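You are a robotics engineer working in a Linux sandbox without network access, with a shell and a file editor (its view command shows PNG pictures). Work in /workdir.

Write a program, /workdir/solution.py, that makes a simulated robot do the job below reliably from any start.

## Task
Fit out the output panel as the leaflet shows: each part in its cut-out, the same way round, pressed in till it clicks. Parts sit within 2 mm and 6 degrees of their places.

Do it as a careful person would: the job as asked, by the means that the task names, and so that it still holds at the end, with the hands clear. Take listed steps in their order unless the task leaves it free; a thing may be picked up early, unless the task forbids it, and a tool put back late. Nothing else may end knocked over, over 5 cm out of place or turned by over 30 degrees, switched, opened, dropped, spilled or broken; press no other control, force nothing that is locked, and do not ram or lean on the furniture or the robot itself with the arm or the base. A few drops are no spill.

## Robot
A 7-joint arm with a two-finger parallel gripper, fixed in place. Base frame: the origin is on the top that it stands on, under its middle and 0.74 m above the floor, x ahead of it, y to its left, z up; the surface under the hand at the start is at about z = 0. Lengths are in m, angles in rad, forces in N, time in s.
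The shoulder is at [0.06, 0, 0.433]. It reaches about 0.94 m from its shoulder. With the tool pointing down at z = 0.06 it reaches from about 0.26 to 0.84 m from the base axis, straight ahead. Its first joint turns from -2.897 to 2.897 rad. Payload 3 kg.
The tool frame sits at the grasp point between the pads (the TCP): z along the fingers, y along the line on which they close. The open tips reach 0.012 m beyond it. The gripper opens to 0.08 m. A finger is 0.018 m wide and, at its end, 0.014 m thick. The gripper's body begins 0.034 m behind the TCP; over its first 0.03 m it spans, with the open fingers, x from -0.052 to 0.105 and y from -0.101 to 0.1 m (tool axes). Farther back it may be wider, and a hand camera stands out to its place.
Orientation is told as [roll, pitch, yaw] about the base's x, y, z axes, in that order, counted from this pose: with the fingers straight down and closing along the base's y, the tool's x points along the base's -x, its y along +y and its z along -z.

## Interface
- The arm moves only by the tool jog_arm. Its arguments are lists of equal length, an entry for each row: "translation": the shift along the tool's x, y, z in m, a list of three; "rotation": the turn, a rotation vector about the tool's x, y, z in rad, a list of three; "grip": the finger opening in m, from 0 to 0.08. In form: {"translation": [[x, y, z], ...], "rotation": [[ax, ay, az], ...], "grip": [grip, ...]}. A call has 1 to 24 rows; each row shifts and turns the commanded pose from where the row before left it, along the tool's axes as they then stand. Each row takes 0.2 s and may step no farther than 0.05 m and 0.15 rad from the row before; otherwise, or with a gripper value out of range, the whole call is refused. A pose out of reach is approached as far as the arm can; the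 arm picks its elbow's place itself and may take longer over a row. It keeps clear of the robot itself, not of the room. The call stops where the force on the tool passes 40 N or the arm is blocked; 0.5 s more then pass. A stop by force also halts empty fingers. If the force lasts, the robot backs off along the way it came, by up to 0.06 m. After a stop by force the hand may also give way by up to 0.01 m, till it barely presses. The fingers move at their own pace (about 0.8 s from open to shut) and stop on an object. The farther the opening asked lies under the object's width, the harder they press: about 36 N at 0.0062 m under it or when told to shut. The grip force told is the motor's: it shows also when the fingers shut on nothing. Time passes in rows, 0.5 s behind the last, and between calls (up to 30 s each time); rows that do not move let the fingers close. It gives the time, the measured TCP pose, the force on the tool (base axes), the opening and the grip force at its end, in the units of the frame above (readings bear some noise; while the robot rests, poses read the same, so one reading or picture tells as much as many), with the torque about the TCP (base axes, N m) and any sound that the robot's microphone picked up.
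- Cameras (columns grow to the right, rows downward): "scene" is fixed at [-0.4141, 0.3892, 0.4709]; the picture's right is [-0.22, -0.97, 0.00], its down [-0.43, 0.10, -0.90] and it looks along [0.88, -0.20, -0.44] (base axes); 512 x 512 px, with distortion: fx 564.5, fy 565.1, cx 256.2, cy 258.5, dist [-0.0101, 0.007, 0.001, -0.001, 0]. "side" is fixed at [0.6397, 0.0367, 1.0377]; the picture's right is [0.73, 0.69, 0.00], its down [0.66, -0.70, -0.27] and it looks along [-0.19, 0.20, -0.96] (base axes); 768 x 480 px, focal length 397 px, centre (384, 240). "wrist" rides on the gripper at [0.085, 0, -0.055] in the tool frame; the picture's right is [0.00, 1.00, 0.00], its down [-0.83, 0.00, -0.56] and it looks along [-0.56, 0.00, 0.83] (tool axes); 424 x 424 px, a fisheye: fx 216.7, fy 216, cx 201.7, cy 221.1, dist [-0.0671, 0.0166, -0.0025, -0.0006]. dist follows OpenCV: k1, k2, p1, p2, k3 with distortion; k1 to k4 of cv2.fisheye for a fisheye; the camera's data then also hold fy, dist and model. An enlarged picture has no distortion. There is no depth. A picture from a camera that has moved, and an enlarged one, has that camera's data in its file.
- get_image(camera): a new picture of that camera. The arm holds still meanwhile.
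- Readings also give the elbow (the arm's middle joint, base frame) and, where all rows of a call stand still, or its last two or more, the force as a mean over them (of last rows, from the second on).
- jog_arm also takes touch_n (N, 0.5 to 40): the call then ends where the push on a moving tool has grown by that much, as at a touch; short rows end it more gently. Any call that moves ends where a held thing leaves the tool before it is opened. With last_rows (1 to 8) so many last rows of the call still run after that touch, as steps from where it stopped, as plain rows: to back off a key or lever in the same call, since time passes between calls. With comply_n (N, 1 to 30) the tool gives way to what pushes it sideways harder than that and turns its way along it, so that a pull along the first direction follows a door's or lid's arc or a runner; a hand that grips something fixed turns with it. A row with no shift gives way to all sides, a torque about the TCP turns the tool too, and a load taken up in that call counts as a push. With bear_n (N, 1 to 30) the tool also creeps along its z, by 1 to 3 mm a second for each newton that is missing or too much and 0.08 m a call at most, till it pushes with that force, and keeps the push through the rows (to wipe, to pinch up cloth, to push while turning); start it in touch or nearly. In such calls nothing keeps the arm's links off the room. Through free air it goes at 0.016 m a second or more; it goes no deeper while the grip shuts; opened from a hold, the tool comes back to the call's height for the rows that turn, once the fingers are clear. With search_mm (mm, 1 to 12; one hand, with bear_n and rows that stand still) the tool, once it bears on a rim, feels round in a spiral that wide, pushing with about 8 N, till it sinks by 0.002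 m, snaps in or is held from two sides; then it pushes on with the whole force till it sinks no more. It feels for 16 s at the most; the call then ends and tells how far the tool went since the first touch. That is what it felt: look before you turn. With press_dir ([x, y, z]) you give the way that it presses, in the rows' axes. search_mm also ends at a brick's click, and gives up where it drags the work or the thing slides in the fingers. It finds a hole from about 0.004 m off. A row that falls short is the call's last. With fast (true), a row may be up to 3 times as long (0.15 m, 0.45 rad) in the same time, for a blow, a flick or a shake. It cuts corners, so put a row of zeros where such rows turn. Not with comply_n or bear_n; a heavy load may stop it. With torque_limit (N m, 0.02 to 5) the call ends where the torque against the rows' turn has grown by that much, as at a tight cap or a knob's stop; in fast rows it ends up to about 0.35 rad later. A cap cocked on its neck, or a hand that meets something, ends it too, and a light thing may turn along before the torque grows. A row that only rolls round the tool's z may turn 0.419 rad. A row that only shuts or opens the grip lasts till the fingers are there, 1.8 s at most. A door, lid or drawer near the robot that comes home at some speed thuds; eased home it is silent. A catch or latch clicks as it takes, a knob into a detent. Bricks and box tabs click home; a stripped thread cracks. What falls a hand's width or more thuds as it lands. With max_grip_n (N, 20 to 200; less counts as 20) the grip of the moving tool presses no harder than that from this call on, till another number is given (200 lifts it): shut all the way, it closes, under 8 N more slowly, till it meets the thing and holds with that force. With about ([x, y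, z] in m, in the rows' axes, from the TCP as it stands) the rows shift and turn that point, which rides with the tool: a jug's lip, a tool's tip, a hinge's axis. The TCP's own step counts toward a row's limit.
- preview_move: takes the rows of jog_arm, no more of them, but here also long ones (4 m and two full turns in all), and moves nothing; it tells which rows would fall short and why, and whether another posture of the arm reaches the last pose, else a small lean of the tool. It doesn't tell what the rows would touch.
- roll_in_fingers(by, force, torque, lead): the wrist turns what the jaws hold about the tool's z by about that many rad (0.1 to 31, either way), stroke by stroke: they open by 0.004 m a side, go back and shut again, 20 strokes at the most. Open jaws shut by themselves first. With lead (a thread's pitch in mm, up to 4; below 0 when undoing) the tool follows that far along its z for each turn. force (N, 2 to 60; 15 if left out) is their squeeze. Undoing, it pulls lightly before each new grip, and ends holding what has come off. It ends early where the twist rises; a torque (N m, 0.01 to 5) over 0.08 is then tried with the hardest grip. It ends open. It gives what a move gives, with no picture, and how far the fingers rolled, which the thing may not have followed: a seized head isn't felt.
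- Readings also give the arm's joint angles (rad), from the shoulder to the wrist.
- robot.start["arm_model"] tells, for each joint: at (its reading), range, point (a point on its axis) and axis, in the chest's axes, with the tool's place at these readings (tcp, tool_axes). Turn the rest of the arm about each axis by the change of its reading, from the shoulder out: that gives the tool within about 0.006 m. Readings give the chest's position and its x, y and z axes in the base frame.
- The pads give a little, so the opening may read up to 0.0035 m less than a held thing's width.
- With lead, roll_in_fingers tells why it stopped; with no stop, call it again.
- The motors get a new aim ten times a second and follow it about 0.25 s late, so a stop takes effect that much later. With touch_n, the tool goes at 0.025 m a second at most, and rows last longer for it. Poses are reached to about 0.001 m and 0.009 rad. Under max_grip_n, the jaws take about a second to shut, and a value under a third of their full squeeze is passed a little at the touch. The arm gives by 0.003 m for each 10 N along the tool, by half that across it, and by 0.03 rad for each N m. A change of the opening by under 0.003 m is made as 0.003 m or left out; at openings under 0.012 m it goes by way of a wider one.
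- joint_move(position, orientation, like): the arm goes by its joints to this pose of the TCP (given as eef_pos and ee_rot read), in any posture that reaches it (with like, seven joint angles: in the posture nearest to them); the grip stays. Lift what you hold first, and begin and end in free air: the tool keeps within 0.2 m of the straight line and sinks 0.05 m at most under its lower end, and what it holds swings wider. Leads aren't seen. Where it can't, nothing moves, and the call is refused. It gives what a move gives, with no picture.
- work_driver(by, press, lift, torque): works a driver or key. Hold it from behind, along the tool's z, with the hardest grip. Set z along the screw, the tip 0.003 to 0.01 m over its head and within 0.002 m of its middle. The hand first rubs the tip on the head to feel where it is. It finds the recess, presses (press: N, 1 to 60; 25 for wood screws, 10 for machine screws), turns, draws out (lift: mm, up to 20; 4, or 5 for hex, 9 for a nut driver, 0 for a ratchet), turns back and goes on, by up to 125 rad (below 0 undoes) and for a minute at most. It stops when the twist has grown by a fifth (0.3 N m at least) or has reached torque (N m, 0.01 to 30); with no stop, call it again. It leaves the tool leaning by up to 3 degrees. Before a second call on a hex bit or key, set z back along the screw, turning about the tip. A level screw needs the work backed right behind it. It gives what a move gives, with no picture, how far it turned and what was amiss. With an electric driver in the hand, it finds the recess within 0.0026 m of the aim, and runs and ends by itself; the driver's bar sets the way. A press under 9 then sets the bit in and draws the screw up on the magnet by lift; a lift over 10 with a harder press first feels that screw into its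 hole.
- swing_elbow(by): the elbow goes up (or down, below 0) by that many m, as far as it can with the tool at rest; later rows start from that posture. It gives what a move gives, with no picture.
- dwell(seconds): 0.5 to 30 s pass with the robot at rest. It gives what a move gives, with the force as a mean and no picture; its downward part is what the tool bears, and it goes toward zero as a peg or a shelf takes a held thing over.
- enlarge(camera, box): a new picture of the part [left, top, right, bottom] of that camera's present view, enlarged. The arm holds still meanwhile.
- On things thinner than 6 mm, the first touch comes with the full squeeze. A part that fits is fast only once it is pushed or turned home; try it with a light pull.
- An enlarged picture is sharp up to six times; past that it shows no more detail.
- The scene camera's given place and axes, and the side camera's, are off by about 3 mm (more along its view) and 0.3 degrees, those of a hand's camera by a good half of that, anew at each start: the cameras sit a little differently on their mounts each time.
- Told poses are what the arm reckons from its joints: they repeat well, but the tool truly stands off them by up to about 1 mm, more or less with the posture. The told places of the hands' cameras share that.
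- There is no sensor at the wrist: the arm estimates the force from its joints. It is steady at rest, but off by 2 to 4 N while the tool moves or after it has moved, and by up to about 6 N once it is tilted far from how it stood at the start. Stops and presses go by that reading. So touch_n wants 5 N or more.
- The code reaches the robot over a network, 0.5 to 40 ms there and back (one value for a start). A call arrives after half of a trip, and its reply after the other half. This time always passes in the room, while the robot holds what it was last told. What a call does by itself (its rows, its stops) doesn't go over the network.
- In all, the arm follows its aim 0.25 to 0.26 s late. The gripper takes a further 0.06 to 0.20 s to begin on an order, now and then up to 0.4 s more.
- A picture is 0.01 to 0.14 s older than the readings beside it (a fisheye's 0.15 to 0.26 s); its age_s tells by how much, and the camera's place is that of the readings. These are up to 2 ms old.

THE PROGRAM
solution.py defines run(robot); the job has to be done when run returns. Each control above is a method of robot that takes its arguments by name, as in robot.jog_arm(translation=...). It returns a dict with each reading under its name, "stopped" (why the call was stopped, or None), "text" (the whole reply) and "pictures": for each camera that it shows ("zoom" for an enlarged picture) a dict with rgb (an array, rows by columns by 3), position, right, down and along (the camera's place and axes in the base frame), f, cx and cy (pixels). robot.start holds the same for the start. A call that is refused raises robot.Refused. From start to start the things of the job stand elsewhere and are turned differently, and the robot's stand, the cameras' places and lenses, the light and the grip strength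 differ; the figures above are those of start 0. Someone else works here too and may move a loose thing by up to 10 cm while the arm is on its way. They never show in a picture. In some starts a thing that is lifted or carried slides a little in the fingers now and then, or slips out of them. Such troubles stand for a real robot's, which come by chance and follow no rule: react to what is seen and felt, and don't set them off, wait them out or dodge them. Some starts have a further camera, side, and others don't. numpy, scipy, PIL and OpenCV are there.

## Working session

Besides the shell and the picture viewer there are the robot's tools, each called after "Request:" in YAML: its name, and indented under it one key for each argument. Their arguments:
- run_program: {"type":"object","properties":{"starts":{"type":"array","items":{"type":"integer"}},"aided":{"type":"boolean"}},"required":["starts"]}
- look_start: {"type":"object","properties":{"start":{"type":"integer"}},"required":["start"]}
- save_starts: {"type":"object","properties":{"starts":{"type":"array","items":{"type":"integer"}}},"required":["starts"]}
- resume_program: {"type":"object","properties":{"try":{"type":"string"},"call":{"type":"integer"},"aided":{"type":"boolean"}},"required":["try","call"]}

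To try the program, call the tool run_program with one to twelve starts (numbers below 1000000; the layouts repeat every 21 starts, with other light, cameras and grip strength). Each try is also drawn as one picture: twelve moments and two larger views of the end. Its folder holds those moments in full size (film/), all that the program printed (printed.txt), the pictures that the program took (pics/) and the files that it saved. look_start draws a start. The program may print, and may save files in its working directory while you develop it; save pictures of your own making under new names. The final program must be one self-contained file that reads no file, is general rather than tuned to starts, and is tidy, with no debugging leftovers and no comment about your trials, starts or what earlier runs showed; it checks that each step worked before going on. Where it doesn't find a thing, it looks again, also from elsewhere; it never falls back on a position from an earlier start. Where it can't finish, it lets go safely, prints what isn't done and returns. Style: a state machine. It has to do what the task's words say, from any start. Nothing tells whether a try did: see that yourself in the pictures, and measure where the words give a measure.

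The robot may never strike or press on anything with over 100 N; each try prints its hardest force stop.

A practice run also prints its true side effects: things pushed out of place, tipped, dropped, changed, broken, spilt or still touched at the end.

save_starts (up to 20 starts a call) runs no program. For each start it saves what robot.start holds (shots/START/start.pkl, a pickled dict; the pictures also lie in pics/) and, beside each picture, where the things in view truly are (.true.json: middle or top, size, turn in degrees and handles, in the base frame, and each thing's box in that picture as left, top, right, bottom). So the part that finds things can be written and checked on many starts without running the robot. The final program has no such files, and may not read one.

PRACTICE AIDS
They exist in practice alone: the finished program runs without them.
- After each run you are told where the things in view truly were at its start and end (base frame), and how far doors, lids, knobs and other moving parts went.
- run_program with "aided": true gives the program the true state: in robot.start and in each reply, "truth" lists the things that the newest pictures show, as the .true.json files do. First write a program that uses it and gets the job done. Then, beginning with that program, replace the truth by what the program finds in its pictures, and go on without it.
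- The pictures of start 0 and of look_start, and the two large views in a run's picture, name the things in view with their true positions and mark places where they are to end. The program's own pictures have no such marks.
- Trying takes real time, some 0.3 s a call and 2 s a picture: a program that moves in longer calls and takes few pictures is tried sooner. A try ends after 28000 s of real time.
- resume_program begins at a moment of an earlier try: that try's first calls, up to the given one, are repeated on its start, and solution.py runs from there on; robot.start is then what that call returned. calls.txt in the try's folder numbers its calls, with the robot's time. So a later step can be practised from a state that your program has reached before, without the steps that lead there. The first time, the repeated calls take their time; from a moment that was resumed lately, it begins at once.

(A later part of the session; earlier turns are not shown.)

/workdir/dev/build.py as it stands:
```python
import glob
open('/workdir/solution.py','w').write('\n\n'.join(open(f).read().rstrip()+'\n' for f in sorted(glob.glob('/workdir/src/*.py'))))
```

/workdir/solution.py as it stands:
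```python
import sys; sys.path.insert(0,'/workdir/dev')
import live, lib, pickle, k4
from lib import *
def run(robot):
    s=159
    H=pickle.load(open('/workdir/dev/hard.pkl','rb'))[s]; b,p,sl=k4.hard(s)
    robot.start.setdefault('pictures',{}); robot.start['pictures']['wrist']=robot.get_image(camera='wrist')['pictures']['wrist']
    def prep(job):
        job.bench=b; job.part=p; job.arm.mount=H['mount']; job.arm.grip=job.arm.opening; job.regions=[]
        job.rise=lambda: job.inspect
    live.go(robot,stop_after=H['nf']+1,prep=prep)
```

```bash
cd /workdir && python dev/build.py; python dev/lint.py; wc -l solution.py; head -30 solution.py; grep -n "open(\|pickle\|import " solution.py; cp solution.py dev/built_042.py
```

```text
undefined []
2354 solution.py
"""Fits out the output panel: finds the spilled parts, stands each one up, sets it into its
cut-out in the leaflet's order and presses it home.

Lengths are in m unless a name or a table says mm.  Poses are 4 x 4 matrices.
"""
from dataclasses import dataclass
from functools import cache, cached_property
from itertools import islice, product

import cv2
import numpy as np
from scipy.ndimage import gaussian_filter, maximum_filter
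from scipy.sparse.csgraph import dijkstra
from scipy.spatial.transform import Rotation

MM = 1e-3
DEG = np.pi / 180
X, Y, Z = np.eye(3)


# ---------------------------------------------------------------------------------------------
# Poses
# ---------------------------------------------------------------------------------------------

def turn(vector):
    """Rotation matrix (or matrices) of a rotation vector."""
    vector = np.array(vector, float)
    return Rotation.from_rotvec(vector.reshape(-1, 3)).as_matrix().reshape(vector.shape + (3,))


6:from dataclasses import dataclass
7:from functools import cache, cached_property
8:from itertools import islice, product
10:import cv2
11:import numpy as np
12:from scipy.ndimage import gaussian_filter, maximum_filter
13:from scipy.sparse.csgraph import dijkstra
14:from scipy.spatial.transform import Rotation
```

Request:
run_program:
  starts: [162,163,164,165,166,167,168,169,170,171,172,173]

```text
start 162: the program ran to its end; ended at 950 s after 827 calls; force stops 0; side effects: none; picture: runs/042_start162/film.png
truly, at the start (base frame, m): mains outlet middle [0.155, 0.335, 0.028], turned 0.0 degrees; mains outlet middle [0.191, 0.44, 0.021], turned -113.0 degrees; volt meter middle [0.63, 0.345, 0.027], turned 0.0 degrees; charging module middle [0.768, 0.271, 0.015], turned 66.0 degrees; rocker switch middle [0.678, 0.178, 0.026], turned 179.0 degrees; reset breaker middle [0.638, 0.395, 0.024], turned -97.0 degrees; pilot lamp middle [0.576, 0.126, 0.008], turned -82.0 degrees; output panel middle [0.405, 0.29, 0.042], turned 0.0 degrees; output panel pallet middle [0.405, 0.29, 0.023], turned 0.0 degrees; panel leaflet middle [0.453, 0.563, 0.133], turned -2.0 degrees
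truly, at the end (base frame, m): mains outlet middle [0.316, 0.288, 0.038], turned 0.0 degrees; mains outlet middle [0.374, 0.288, 0.038], turned 0.0 degrees; volt meter middle [0.442, 0.312, 0.039], turned 0.0 degrees; charging module middle [0.441, 0.264, 0.037], turned 180.0 degrees; rocker switch middle [0.504, 0.31, 0.041], turned -1.0 degrees; reset breaker middle [0.486, 0.263, 0.04], turned -81.0 degrees; pilot lamp middle [0.515, 0.263, 0.041], turned -78.0 degrees; output panel middle [0.406, 0.29, 0.042], turned 0.0 degrees; output panel pallet middle [0.405, 0.29, 0.023], turned 0.0 degrees; panel leaflet middle [0.453, 0.563, 0.133], turned -2.0 degrees
Fitted: mains outlet
Fitted: mains outlet
Fitted: volt meter
Fitted: charging module
Fitted: rocker switch
Fitted: pilot lamp
Fitted: reset breaker
All parts are fitted.

start 163: the program ran to its end; ended at 745 s after 644 calls; force stops 0; side effects: none; picture: runs/042_start163/film.png
truly, at the start (base frame, m): mains outlet middle [0.299, 0.199, 0.028], turned -106.0 degrees; mains outlet middle [0.247, -0.006, 0.028], turned 60.0 degrees; volt meter middle [0.619, -0.202, 0.027], turned -45.0 degrees; charging module middle [0.551, -0.417, 0.015], turned -58.0 degrees; rocker switch middle [0.687, -0.337, 0.017], turned -69.0 degrees; reset breaker middle [0.681, -0.192, 0.024], turned -145.0 degrees; pilot lamp middle [0.484, -0.251, 0.022], turned -171.0 degrees; panel leaflet middle [0.628, 0.072, 0.133], turned -49.0 degrees; output panel middle [0.421, -0.081, 0.042], turned -45.0 degrees; output panel pallet middle [0.421, -0.081, 0.023], turned -45.0 degrees
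truly, at the end (base frame, m): mains outlet middle [0.356, -0.019, 0.038], turned -45.0 degrees; mains outlet middle [0.397, -0.06, 0.038], turned -45.0 degrees; volt meter middle [0.462, -0.091, 0.039], turned -45.0 degrees; charging module middle [0.428, -0.125, 0.037], turned -45.0 degrees; rocker switch middle [0.504, -0.137, 0.041], turned -46.0 degrees; reset breaker middle [0.458, -0.157, 0.04], turned 151.0 degrees; pilot lamp middle [0.478, -0.178, 0.041], turned 175.0 degrees; output panel middle [0.421, -0.081, 0.042], turned -45.0 degrees; output panel pallet middle [0.421, -0.081, 0.023], turned -45.0 degrees; panel leaflet middle [0.628, 0.072, 0.133], turned -49.0 degrees
Fitted: mains outlet
Fitted: mains outlet
Fitted: volt meter
Fitted: charging module
Fitted: rocker switch
Fitted: pilot lamp
Fitted: reset breaker
All parts are fitted.

start 164: the program ran to its end; ended at 897 s after 725 calls; force stops 0; side effects: none; picture: runs/042_start164/film.png
truly, at the start (base frame, m): mains outlet middle [0.055, 0.335, 0.028], turned 0.0 degrees; mains outlet middle [0.073, 0.408, 0.028], turned -157.0 degrees; volt meter middle [0.675, 0.338, 0.014], turned -116.0 degrees; charging module middle [0.59, 0.435, 0.015], turned -169.0 degrees; rocker switch middle [0.645, 0.159, 0.019], turned -62.0 degrees; reset breaker middle [0.569, 0.159, 0.016], turned -6.0 degrees; pilot lamp middle [0.665, 0.277, 0.008], turned -133.0 degrees; output panel middle [0.305, 0.29, 0.042], turned 0.0 degrees; panel leaflet middle [0.262, 0.568, 0.133], turned -3.0 degrees; output panel pallet middle [0.305, 0.29, 0.023], turned 0.0 degrees
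truly, at the end (base frame, m): mains outlet middle [0.215, 0.288, 0.038], turned 0.0 degrees; mains outlet middle [0.273, 0.288, 0.038], turned 0.0 degrees; volt meter middle [0.341, 0.312, 0.039], turned 0.0 degrees; charging module middle [0.341, 0.264, 0.037], turned -1.0 degrees; rocker switch middle [0.403, 0.31, 0.041], turned 0.0 degrees; reset breaker middle [0.385, 0.263, 0.04], turned -122.0 degrees; pilot lamp middle [0.414, 0.263, 0.041], turned 154.0 degrees; output panel middle [0.305, 0.29, 0.042], turned 0.0 degrees; output panel pallet middle [0.305, 0.29, 0.023], turned 0.0 degrees; panel leaflet middle [0.262, 0.568, 0.133], turned -3.0 degrees
Fitted: mains outlet
Fitted: mains outlet
Fitted: volt meter
Fitted: charging module
Fitted: rocker switch
Fitted: pilot lamp
Fitted: reset breaker
All parts are fitted.

start 165: the program ran to its end; ended at 1112 s after 890 calls; force stops 0; side effects: none; picture: runs/042_start165/film.png
truly, at the start (base frame, m): mains outlet middle [0.332, 0.098, 0.028], turned 85.0 degrees; mains outlet middle [0.17, 0.217, 0.028], turned -143.0 degrees; volt meter middle [0.856, 0.034, 0.024], turned -20.0 degrees; charging module middle [0.869, 0.208, 0.015], turned 116.0 degrees; rocker switch middle [0.795, 0.195, 0.031], turned 0.0 degrees; reset breaker middle [0.759, 0.244, 0.024], turned -105.0 degrees; pilot lamp middle [0.839, 0.106, 0.022], turned 141.0 degrees; panel leaflet middle [0.536, 0.381, 0.133], turned 0.0 degrees
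truly, at the end (base frame, m): mains outlet middle [0.415, 0.138, 0.038], turned 0.0 degrees; mains outlet middle [0.473, 0.138, 0.038], turned 0.0 degrees; volt meter middle [0.541, 0.162, 0.039], turned 0.0 degrees; charging module middle [0.541, 0.114, 0.037], turned -180.0 degrees; rocker switch middle [0.603, 0.16, 0.041], turned 0.0 degrees; reset breaker middle [0.585, 0.113, 0.04], turned -138.0 degrees; pilot lamp middle [0.614, 0.113, 0.041], turned -141.0 degrees; output panel middle [0.505, 0.14, 0.042], turned 0.0 degrees; output panel pallet middle [0.505, 0.14, 0.023], turned 0.0 degrees; panel leaflet middle [0.536, 0.381, 0.133], turned 0.0 degrees
Fitted: mains outlet
Fitted: mains outlet
Fitted: volt meter
Fitted: charging module
Fitted: rocker switch
Fitted: pilot lamp
Fitted: reset breaker
All parts are fitted.

start 166: the program ran to its end; ended at 917 s after 762 calls; force stops 0; side effects: none; picture: runs/042_start166/film.png
truly, at the start (base frame, m): mains outlet middle [0.223, 0.257, 0.028], turned 150.0 degrees; mains outlet middle [0.188, 0.171, 0.028], turned -59.0 degrees; volt meter middle [0.773, 0.258, 0.014], turned -74.0 degrees; charging module middle [0.666, 0.174, 0.023], turned -173.0 degrees; rocker switch middle [0.731, 0.427, 0.017], turned 87.0 degrees; reset breaker middle [0.758, 0.35, 0.01], turned -29.0 degrees; pilot lamp middle [0.565, 0.158, 0.008], turned 82.0 degrees; output panel middle [0.405, 0.29, 0.042], turned 0.0 degrees; output panel pallet middle [0.405, 0.29, 0.023], turned 0.0 degrees; panel leaflet middle [0.407, 0.566, 0.133], turned -3.0 degrees
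truly, at the end (base frame, m): mains outlet middle [0.315, 0.288, 0.038], turned 0.0 degrees; mains outlet middle [0.373, 0.288, 0.038], turned 0.0 degrees; volt meter middle [0.441, 0.312, 0.039], turned 0.0 degrees; charging module middle [0.441, 0.264, 0.037], turned 0.0 degrees; rocker switch middle [0.503, 0.31, 0.041], turned 0.0 degrees; reset breaker middle [0.485, 0.263, 0.04], turned 137.0 degrees; pilot lamp middle [0.514, 0.263, 0.041], turned -76.0 degrees; output panel middle [0.405, 0.29, 0.042], turned 0.0 degrees; output panel pallet middle [0.405, 0.29, 0.023], turned 0.0 degrees; panel leaflet middle [0.407, 0.566, 0.133], turned -3.0 degrees
Fitted: mains outlet
Fitted: mains outlet
Fitted: volt meter
Fitted: charging module
Fitted: rocker switch
Fitted: pilot lamp
Fitted: reset breaker
All parts are fitted.

start 167: the program ran to its end; ended at 840 s after 733 calls; force stops 0; side effects: none; picture: runs/042_start167/film.png
truly, at the start (base frame, m): mains outlet middle [0.11, 0.401, 0.028], turned -128.0 degrees; mains outlet middle [0.213, 0.191, 0.028], turned -62.0 degrees; volt meter middle [0.566, 0.193, 0.027], turned -42.0 degrees; charging module middle [0.628, 0.404, 0.024], turned 9.0 degrees; rocker switch middle [0.571, 0.283, 0.026], turned -180.0 degrees; reset breaker middle [0.687, 0.42, 0.017], turned -27.0 degrees; pilot lamp middle [0.789, 0.187, 0.008], turned 164.0 degrees; panel leaflet middle [0.381, 0.558, 0.133], turned -2.0 degrees; output panel middle [0.405, 0.29, 0.042], turned 0.0 degrees; output panel pallet middle [0.405, 0.29, 0.023], turned 0.0 degrees
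truly, at the end (base frame, m): mains outlet middle [0.315, 0.288, 0.038], turned 0.0 degrees; mains outlet middle [0.373, 0.288, 0.038], turned 0.0 degrees; volt meter middle [0.441, 0.311, 0.039], turned 0.0 degrees; charging module middle [0.441, 0.263, 0.037], turned 180.0 degrees; rocker switch middle [0.503, 0.309, 0.041], turned 0.0 degrees; reset breaker middle [0.485, 0.262, 0.04], turned 164.0 degrees; pilot lamp middle [0.514, 0.262, 0.041], turned -119.0 degrees; output panel middle [0.405, 0.29, 0.042], turned 0.0 degrees; output panel pallet middle [0.405, 0.29, 0.023], turned 0.0 degrees; panel leaflet middle [0.381, 0.558, 0.133], turned -2.0 degrees
Fitted: mains outlet
Fitted: mains outlet
Fitted: volt meter
Fitted: charging module
Fitted: rocker switch
Fitted: pilot lamp
Fitted: reset breaker
All parts are fitted.

start 168: the program ran to its end; ended at 809 s after 703 calls; force stops 0; side effects: none; picture: runs/042_start168/film.png
truly, at the start (base frame, m): mains outlet middle [0.049, 0.336, 0.023], turned 165.0 degrees; mains outlet middle [0.272, 0.14, 0.021], turned 101.0 degrees; volt meter middle [0.773, 0.179, 0.014], turned 67.0 degrees; charging module middle [0.639, 0.173, 0.024], turned -24.0 degrees; rocker switch middle [0.695, 0.345, 0.031], turned 0.0 degrees; reset breaker middle [0.623, 0.423, 0.017], turned 23.0 degrees; pilot lamp middle [0.732, 0.393, 0.022], turned 16.0 degrees; panel leaflet middle [0.362, 0.572, 0.133], turned -2.0 degrees; output panel middle [0.405, 0.29, 0.042], turned 0.0 degrees; output panel pallet middle [0.405, 0.29, 0.023], turned 0.0 degrees
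truly, at the end (base frame, m): mains outlet middle [0.315, 0.288, 0.038], turned 0.0 degrees; mains outlet middle [0.373, 0.288, 0.038], turned 0.0 degrees; volt meter middle [0.441, 0.312, 0.039], turned 0.0 degrees; charging module middle [0.441, 0.264, 0.037], turned 180.0 degrees; rocker switch middle [0.503, 0.31, 0.041], turned 0.0 degrees; reset breaker middle [0.485, 0.263, 0.04], turned -103.0 degrees; pilot lamp middle [0.514, 0.263, 0.041], turned 176.0 degrees; output panel middle [0.405, 0.29, 0.042], turned 0.0 degrees; output panel pallet middle [0.405, 0.29, 0.023], turned 0.0 degrees; panel leaflet middle [0.362, 0.572, 0.133], turned -2.0 degrees
Fitted: mains outlet
Fitted: mains outlet
Fitted: volt meter
Fitted: charging module
Fitted: rocker switch
Fitted: pilot lamp
Fitted: reset breaker
All parts are fitted.

start 169: the program ran to its end; ended at 759 s after 663 calls; force stops 0; side effects: none; picture: runs/042_start169/film.png
truly, at the start (base frame, m): mains outlet middle [0.249, 0.319, 0.025], turned 55.0 degrees; mains outlet middle [0.167, 0.274, 0.028], turned 178.0 degrees; volt meter middle [0.752, 0.072, 0.027], turned 106.0 degrees; charging module middle [0.637, 0.031, 0.01], turned 172.0 degrees; rocker switch middle [0.711, 0.334, 0.017], turned 97.0 degrees; reset breaker middle [0.834, 0.058, 0.017], turned -158.0 degrees; pilot lamp middle [0.788, 0.348, 0.008], turned 82.0 degrees; panel leaflet middle [0.515, 0.459, 0.133], turned 0.0 degrees; output panel middle [0.505, 0.19, 0.042], turned 0.0 degrees; output panel pallet middle [0.505, 0.19, 0.023], turned 0.0 degrees
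truly, at the end (base frame, m): mains outlet middle [0.473, 0.188, 0.038], turned 0.0 degrees; mains outlet middle [0.415, 0.188, 0.038], turned 0.0 degrees; volt meter middle [0.541, 0.212, 0.039], turned 0.0 degrees; charging module middle [0.54, 0.164, 0.037], turned 0.0 degrees; rocker switch middle [0.603, 0.21, 0.041], turned 0.0 degrees; reset breaker middle [0.585, 0.163, 0.04], turned -103.0 degrees; pilot lamp middle [0.614, 0.163, 0.041], turned 147.0 degrees; output panel middle [0.505, 0.19, 0.042], turned 0.0 degrees; output panel pallet middle [0.505, 0.19, 0.023], turned 0.0 degrees; panel leaflet middle [0.515, 0.459, 0.133], turned 0.0 degrees
Fitted: mains outlet
Fitted: mains outlet
Fitted: volt meter
Fitted: charging module
Fitted: rocker switch
Fitted: pilot lamp
Fitted: reset breaker
All parts are fitted.

start 170: the program ran to its end; ended at 897 s after 745 calls; force stops 0; side effects: none; picture: runs/042_start170/film.png
truly, at the start (base frame, m): mains outlet middle [0.271, 0.097, 0.028], turned 138.0 degrees; mains outlet middle [0.247, -0.042, 0.028], turned -45.0 degrees; volt meter middle [0.654, -0.308, 0.027], turned -45.0 degrees; charging module middle [0.597, -0.53, 0.015], turned -20.0 degrees; rocker switch middle [0.766, -0.393, 0.014], turned -63.0 degrees; reset breaker middle [0.499, -0.348, 0.024], turned 131.0 degrees; pilot lamp middle [0.682, -0.473, 0.008], turned -85.0 degrees
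truly, at the end (base frame, m): mains outlet middle [0.432, -0.166, 0.038], turned -45.0 degrees; mains outlet middle [0.391, -0.125, 0.038], turned -45.0 degrees; volt meter middle [0.497, -0.197, 0.039], turned -45.0 degrees; charging module middle [0.463, -0.231, 0.037], turned 136.0 degrees; rocker switch middle [0.54, -0.242, 0.041], turned -45.0 degrees; reset breaker middle [0.494, -0.263, 0.04], turned -179.0 degrees; pilot lamp middle [0.514, -0.283, 0.041], turned 69.0 degrees; output panel middle [0.456, -0.187, 0.042], turned -45.0 degrees; output panel pallet middle [0.456, -0.187, 0.023], turned -45.0 degrees; panel leaflet middle [0.634, 0.016, 0.133], turned -49.0 degrees
Fitted: mains outlet
Fitted: mains outlet
Fitted: volt meter
Fitted: charging module
Fitted: rocker switch
Fitted: pilot lamp
Fitted: reset breaker
All parts are fitted.

start 171: the program ran to its end; ended at 875 s after 735 calls; force stops 0; side effects: none; picture: runs/042_start171/film.png
truly, at the start (base frame, m): mains outlet middle [0.2, 0.373, 0.023], turned -56.0 degrees; mains outlet middle [0.121, 0.277, 0.028], turned 179.0 degrees; volt meter middle [0.74, 0.109, 0.023], turned 98.0 degrees; charging module middle [0.818, 0.205, 0.015], turned 89.0 degrees; rocker switch middle [0.628, 0.128, 0.026], turned 66.0 degrees; reset breaker middle [0.681, 0.052, 0.01], turned -62.0 degrees; pilot lamp middle [0.804, 0.142, 0.015], turned -78.0 degrees
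truly, at the end (base frame, m): mains outlet middle [0.423, 0.238, 0.038], turned 0.0 degrees; mains outlet middle [0.365, 0.238, 0.038], turned 0.0 degrees; volt meter middle [0.491, 0.262, 0.039], turned 0.0 degrees; charging module middle [0.491, 0.214, 0.037], turned -180.0 degrees; rocker switch middle [0.553, 0.26, 0.041], turned 0.0 degrees; reset breaker middle [0.535, 0.213, 0.04], turned -108.0 degrees; pilot lamp middle [0.564, 0.213, 0.041], turned -124.0 degrees; output panel middle [0.455, 0.24, 0.042], turned 0.0 degrees; output panel pallet middle [0.455, 0.24, 0.023], turned 0.0 degrees; panel leaflet middle [0.538, 0.495, 0.133], turned 4.0 degrees
Fitted: mains outlet
Fitted: mains outlet
Fitted: volt meter
Fitted: charging module
Fitted: rocker switch
Fitted: pilot lamp
Fitted: reset breaker
All parts are fitted.

start 172: the program ran to its end; ended at 324 s after 257 calls; force stops 0; side effects: none; picture: runs/042_start172/film.png
truly, at the start (base frame, m): mains outlet middle [0.296, -0.054, 0.028], turned -67.0 degrees; mains outlet middle [0.283, 0.064, 0.028], turned -45.0 degrees; volt meter middle [0.815, -0.278, 0.014], turned -115.0 degrees; charging module middle [0.736, -0.162, 0.024], turned -82.0 degrees; rocker switch middle [0.735, -0.247, 0.031], turned -45.0 degrees; reset breaker middle [0.582, -0.224, 0.024], turned -134.0 degrees; pilot lamp middle [0.585, -0.364, 0.008], turned -126.0 degrees
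truly, at the end (base frame, m): mains outlet middle [0.426, -0.019, 0.038], turned -45.0 degrees; mains outlet middle [0.467, -0.06, 0.038], turned -45.0 degrees; volt meter middle [0.896, -0.265, 0.014], turned -128.0 degrees; charging module middle [0.736, -0.162, 0.024], turned -82.0 degrees; rocker switch middle [0.735, -0.247, 0.031], turned -45.0 degrees; reset breaker middle [0.582, -0.224, 0.024], turned -134.0 degrees; pilot lamp middle [0.585, -0.364, 0.008], turned -126.0 degrees; panel leaflet middle [0.734, 0.06, 0.133], turned -44.0 degrees; output panel middle [0.491, -0.081, 0.042], turned -45.0 degrees; output panel pallet middle [0.491, -0.081, 0.023], turned -45.0 degrees
Fitted: mains outlet
Fitted: mains outlet
Cannot go on: the hand cannot get at the volt meter
Not fitted: volt meter, charging module, rocker switch, pilot lamp, reset breaker

start 173: the program ran to its end; ended at 803 s after 703 calls; force stops 0; side effects: none; picture: runs/042_start173/film.png
truly, at the start (base frame, m): mains outlet middle [0.196, 0.249, 0.021], turned -40.0 degrees; mains outlet middle [0.077, 0.308, 0.028], turned 156.0 degrees; volt meter middle [0.324, 0.561, 0.027], turned -41.0 degrees; charging module middle [0.298, 0.736, 0.024], turned 142.0 degrees; rocker switch middle [0.353, 0.7, 0.031], turned 45.0 degrees; reset breaker middle [0.419, 0.692, 0.024], turned -147.0 degrees; pilot lamp middle [0.383, 0.503, 0.022], turned 17.0 degrees; output panel middle [0.187, 0.456, 0.042], turned 45.0 degrees; output panel pallet middle [0.187, 0.456, 0.023], turned 45.0 degrees
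truly, at the end (base frame, m): mains outlet middle [0.166, 0.432, 0.038], turned 45.0 degrees; mains outlet middle [0.125, 0.391, 0.038], turned 45.0 degrees; volt meter middle [0.197, 0.497, 0.039], turned 45.0 degrees; charging module middle [0.231, 0.463, 0.037], turned -135.0 degrees; rocker switch middle [0.242, 0.539, 0.041], turned 45.0 degrees; reset breaker middle [0.263, 0.493, 0.04], turned -73.0 degrees; pilot lamp middle [0.283, 0.514, 0.041], turned -86.0 degrees; output panel middle [0.187, 0.456, 0.042], turned 45.0 degrees; output panel pallet middle [0.187, 0.456, 0.023], turned 45.0 degrees; panel leaflet middle [0.007, 0.651, 0.133], turned 49.0 degrees
Fitted: mains outlet
Fitted: mains outlet
Fitted: volt meter
Fitted: charging module
Fitted: rocker switch
Fitted: pilot lamp
Fitted: reset breaker
All parts are fitted.
```

View /workdir/runs/042_start172/film.png

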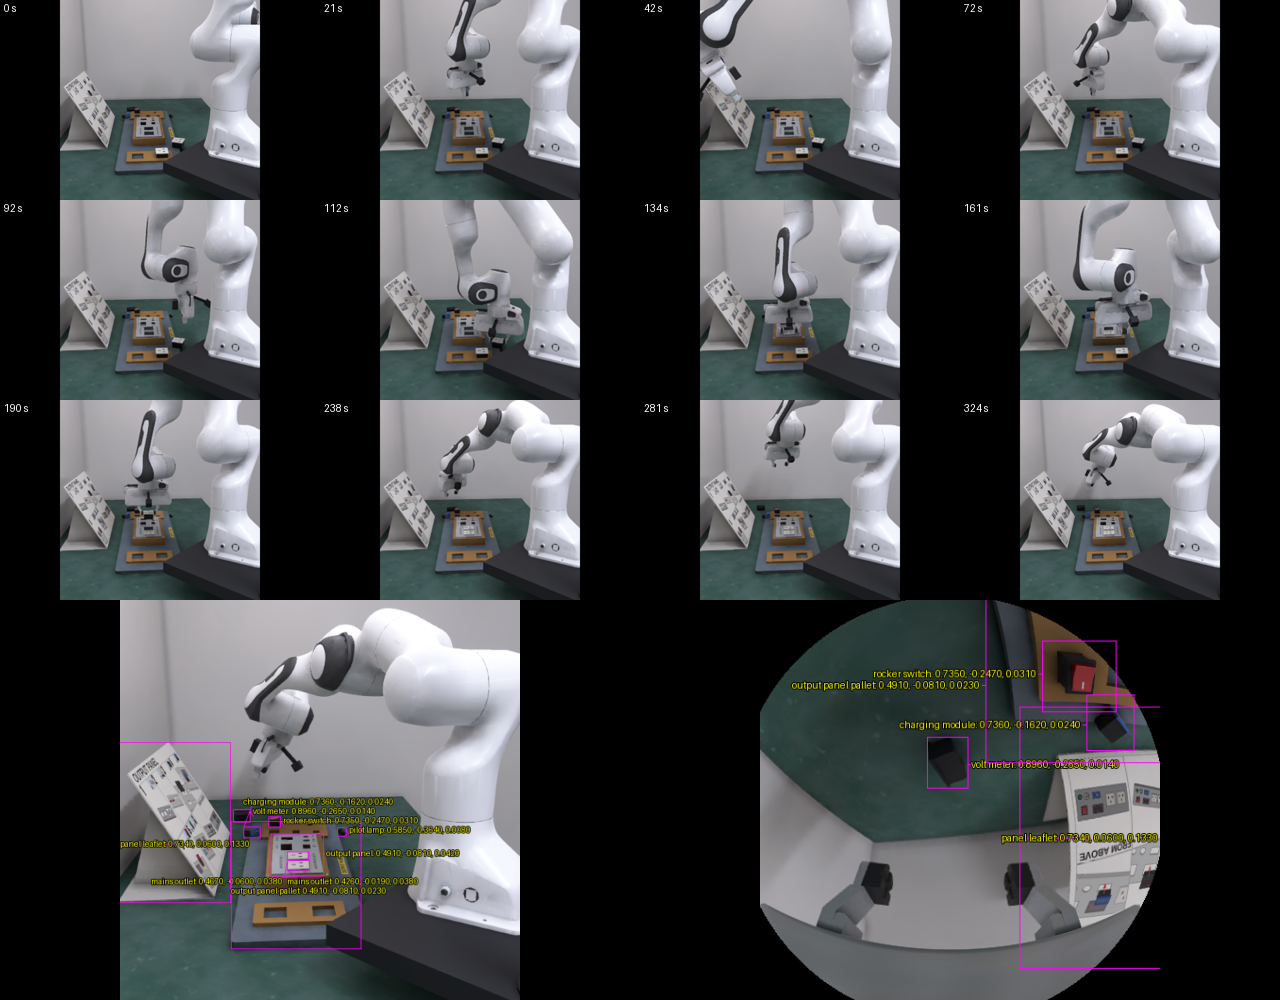

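```bash
cd /workdir; ls runs/042_start172; tail -75 runs/042_start172/calls.txt | cut -c1-200; ls runs/042_start172/pics | tail -30; cat src/30_kinematics.py
```

```text
calls.txt
film
film.png
pics
printed.txt
solution.py
183 212.1 s jog_arm
184 212.8 s jog_arm
185 213.5 s jog_arm
186 214.3 s jog_arm
187 215.0 s jog_arm
188 215.8 s jog_arm
189 216.5 s jog_arm
190 217.2 s jog_arm
191 218.0 s jog_arm
192 218.7 s jog_arm
193 219.9 s jog_arm
194 220.9 s dwell
195 220.9 s enlarge
196 224.6 s joint_move
197 225.6 s dwell
198 225.6 s enlarge
199 228.6 s joint_move
200 229.6 s dwell
201 229.6 s enlarge
202 233.4 s joint_move
203 234.5 s dwell
204 234.5 s enlarge
205 238.2 s jog_arm
206 239.5 s joint_move
207 240.6 s dwell
208 240.6 s enlarge
209 243.9 s joint_move
210 245.0 s dwell
211 245.0 s enlarge
212 248.7 s joint_move
213 249.7 s dwell
214 249.7 s enlarge
215 252.0 s joint_move
216 253.1 s dwell
217 253.1 s enlarge
218 256.3 s joint_move
219 257.3 s dwell
220 257.4 s enlarge
221 261.3 s joint_move
222 262.4 s dwell
223 262.4 s enlarge
224 266.0 s joint_move
225 267.0 s dwell
226 267.0 s enlarge
227 269.1 s joint_move
228 270.2 s dwell
229 270.2 s enlarge
230 272.0 s joint_move
231 273.0 s dwell
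232 273.1 s enlarge
233 273.1 s enlarge
234 273.1 s enlarge
235 273.2 s enlarge
236 276.6 s joint_move
237 277.6 s dwell
238 277.6 s enlarge
239 277.6 s enlarge
240 277.7 s enlarge
241 277.7 s enlarge
242 279.8 s joint_move
243 280.8 s dwell
244 280.9 s enlarge
245 280.9 s enlarge
246 280.9 s enlarge
247 281.0 s enlarge
248 287.9 s joint_move
249 288.9 s dwell
250 288.9 s enlarge
251 292.8 s joint_move
252 293.8 s dwell
253 293.8 s enlarge
254 296.1 s joint_move
255 297.2 s dwell
256 297.2 s enlarge
257 323.9 s jog_arm
263_zoom.json
263_zoom.png
264_zoom.json
264_zoom.png
265_zoom.json
265_zoom.png
266_zoom.json
266_zoom.png
269_zoom.json
269_zoom.png
270_zoom.json
270_zoom.png
271_zoom.json
271_zoom.png
272_zoom.json
272_zoom.png
276_zoom.json
276_zoom.png
277_zoom.json
277_zoom.png
278_zoom.json
278_zoom.png
279_zoom.json
279_zoom.png
282_zoom.json
282_zoom.png
285_zoom.json
285_zoom.png
289_zoom.json
289_zoom.png
# ---------------------------------------------------------------------------------------------
# The arm's kinematics and bulk
# ---------------------------------------------------------------------------------------------

SHOULDER = np.array([0.06, 0, 0.433])
UPPER_ARM = np.array([0.0825, 0, 0.316])
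FOREARM = np.array([-0.0825, 0, 0.384])
WRIST_TO_TOOL = np.array([-0.088, 0, 0.207])
JOINT_RANGE = np.array([[-2.862, 2.862], [-1.727, 1.727], [-2.862, 2.862], [0.105, 3.036],
                        [-2.862, 2.862], [-0.575, 3.124], [-3.647, 2.076]])
TOOL_DOWN = np.diag([-1.0, 1, -1])
CAMERA_SLANT = 0.5975
CAMERA_IN_TOOL = make_pose(about_y(-CAMERA_SLANT) @ about_z(np.pi / 2), [0.0847, -0.0007, -0.0549])
FULL_OPENING = 0.08
FINGERTIP = 0.012

HAND_BOXES = Boxes.join([
    Boxes.of(((-20, 20), (-104, 104), (-104, -34)),       # body
             ((-53, -20), (-17, 17), (-94, -43)),         # box at the back
             ((-46, 46), (-46, 46), (-156, -98)),         # flange
             ((-27, 27), (-112, 112), (-146, -98)),       # grip and cable
             ((20, 90), (-6, 6), (-104, -72))),           # camera stalk
    Boxes.of(((-14, 14), (-14, 14), (-27, 1))).at(CAMERA_IN_TOOL)])
HOUSING_BOXES = Boxes.of(((-132, -44), (-46, 46), (-82, 51)), ((-60, 48), (-56, 56), (-50, 50)))
FOREARM_BOXES = Boxes.of(((-50, 50), (20, 130), (-170, 52)), ((-58, 58), (-58, 110), (-400, -170)),
                         ((20, 145), (-115, 115), (-445, -325)))
PEDESTAL_BOXES = Boxes.join([Boxes.of(((-113, 113), (-47, 47), (0, 70))).at(make_pose(about_z(degrees * DEG)))
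                             for degrees in (0, 45, 90, 135)])
POST_BOX = Boxes.of(((-186, -134), (144, 196), (125, 1200)))
STAND_BOXES = Boxes.join([
    PEDESTAL_BOXES, POST_BOX,
    Boxes.of(((-200, 150), (-130, 220), (67, 100)),       # plate
             ((-100, 133), (-90, 90), (100, 240)),        # foot of the arm
             ((100, 160), (-60, 60), (120, 240)),         # room that it keeps in front
             ((-10, 130), (-70, 70), (240, 360)),         # first link
             ((-45, 165), (-105, 105), (360, 500)),       # shoulder
             ((-205, -115), (125, 215), (100, 125)))])    # foot of the post


def finger_boxes(opening, travel=0.0):
    """Both fingers in the tool's frame, with the room they sweep as each opens by `travel` more."""
    t = travel / MM
    parts = [((-6.5, 6.5), (0, t + 14), (0, 12)), ((-9, 9), (0, t + 14), (-7, 9.5)),
             ((-9.5, 9.5), (5, t + 21), (-16, -7)), ((-10.5, 10.5), (10, t + 26), (-34, -16))]
    finger = Boxes.of(*parts).at(shift(np.multiply.outer(opening, Y / 2)))
    return Boxes.join([finger, finger.at(make_pose(about_z(np.pi)))])


def link_poses(joints):
    """Poses of the forearm (at the wrist), the wrist housing and the tool."""
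    q = np.moveaxis(np.asarray(joints, float), -1, 0)
    upper = about_z(q[0]) @ about_y(q[1]) @ about_z(q[2])
    lower = upper @ about_y(q[3])
    wrist = SHOULDER + upper @ UPPER_ARM + lower @ FOREARM
    forearm = lower @ about_z(q[4])
    housing = forearm @ about_y(q[5])
    tool = make_pose(housing @ about_z(q[6]), wrist + housing @ WRIST_TO_TOOL)
    return make_pose(forearm, wrist), make_pose(housing, wrist), tool


def tool_pose(joints):
    return link_poses(joints)[2]


def arm_boxes(joints):
    forearm, housing, _ = link_poses(joints)
    return Boxes.join([FOREARM_BOXES.at(forearm), HOUSING_BOXES.at(housing)])


def postures(tools, margin=0.1, spare=3 * MM):
    """All postures (n x m x 7) for n tool poses, over a sweep of the last joint; NaN where none.

    The joints keep `margin` from their stops, and the arm stays `spare` short of full stretch.
    """
    rotation, position = tools[:, None, :3, :3], tools[:, None, :3, 3]
    to_shoulder = ((SHOULDER - position)[..., None, :] @ rotation)[..., 0, :]
    sweep = np.r_[np.arange(-12, 13) * 0.1, np.arange(1.4, 4.95, 0.2)]
    q7 = -np.arctan2(to_shoulder[..., 1], to_shoulder[..., 0]) + sweep
    q7 = (q7 - JOINT_RANGE[6].mean() + np.pi) % (2 * np.pi) - np.pi + JOINT_RANGE[6].mean()
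    housing = rotation @ about_z(-q7)
    back = ((SHOULDER - position)[..., None, :] @ housing)[..., 0, :] + WRIST_TO_TOOL
    a, b = length(UPPER_ARM), length(FOREARM)
    span = np.where(length(back) < a + b - spare, length(back), np.nan)
    with np.errstate(invalid='ignore'):
        q4 = np.arccos((span ** 2 - a * a - b * b) / (2 * a * b)) + angle_between(UPPER_ARM, FOREARM)
        seen = -about_y(-q4) @ UPPER_ARM - FOREARM
        lean = np.arcsin(-back[..., 1] / seen[..., 0])
    found = []
    for q5 in (lean, np.where(lean > 0, np.pi, -np.pi) - lean):
        q6 = np.arctan2(np.cos(q5) * seen[..., 0], seen[..., 2]) - np.arctan2(back[..., 0], back[..., 2])
        q6 = (q6 + np.pi / 2) % (2 * np.pi) - np.pi / 2
        upper = housing @ about_y(-q6) @ about_z(-q5) @ about_y(-q4)
        sign = np.where(upper[..., 2, 0] > 0, -1.0, 1.0)
        q1 = np.arctan2(sign * upper[..., 1, 2], sign * upper[..., 0, 2])
        q2 = sign * np.arccos(np.clip(upper[..., 2, 2], -1, 1))
        q3 = np.arctan2(sign * upper[..., 2, 1], -sign * upper[..., 2, 0])
        found.append(np.stack([q1, q2, q3, q4, q5, q6, q7], -1))
    found = np.concatenate(found, 1)
    inside = ((found > JOINT_RANGE[:, 0] + margin) & (found < JOINT_RANGE[:, 1] - margin)).all(-1)
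    return np.where(inside[..., None], found, np.nan)


def awkwardness(joints):
    """How far a posture is from elbow up with every joint well inside its range."""
    room = np.minimum(joints - JOINT_RANGE[:, 0], JOINT_RANGE[:, 1] - joints)
    return (0.6 * joints[..., 2] ** 2 + 0.15 * joints[..., 4] ** 2
            + 3 * np.sum(np.maximum(0.4 - room, 0) ** 2, -1))


def best_postures(tools, near=None):
    """For each tool pose the easiest posture, or that closest to `near`, and its cost (or inf)."""
    options = postures(tools)
    cost = awkwardness(options)
    if near is not None:
        cost = cost + 4 * np.sum((options - np.reshape(near, (-1, 1, 7))) ** 2, -1)
    cost = np.nan_to_num(cost, nan=np.inf)
    best = cost.argmin(1)
    rows = np.arange(len(tools))
    return np.nan_to_num(options[rows, best]), cost[rows, best]
```

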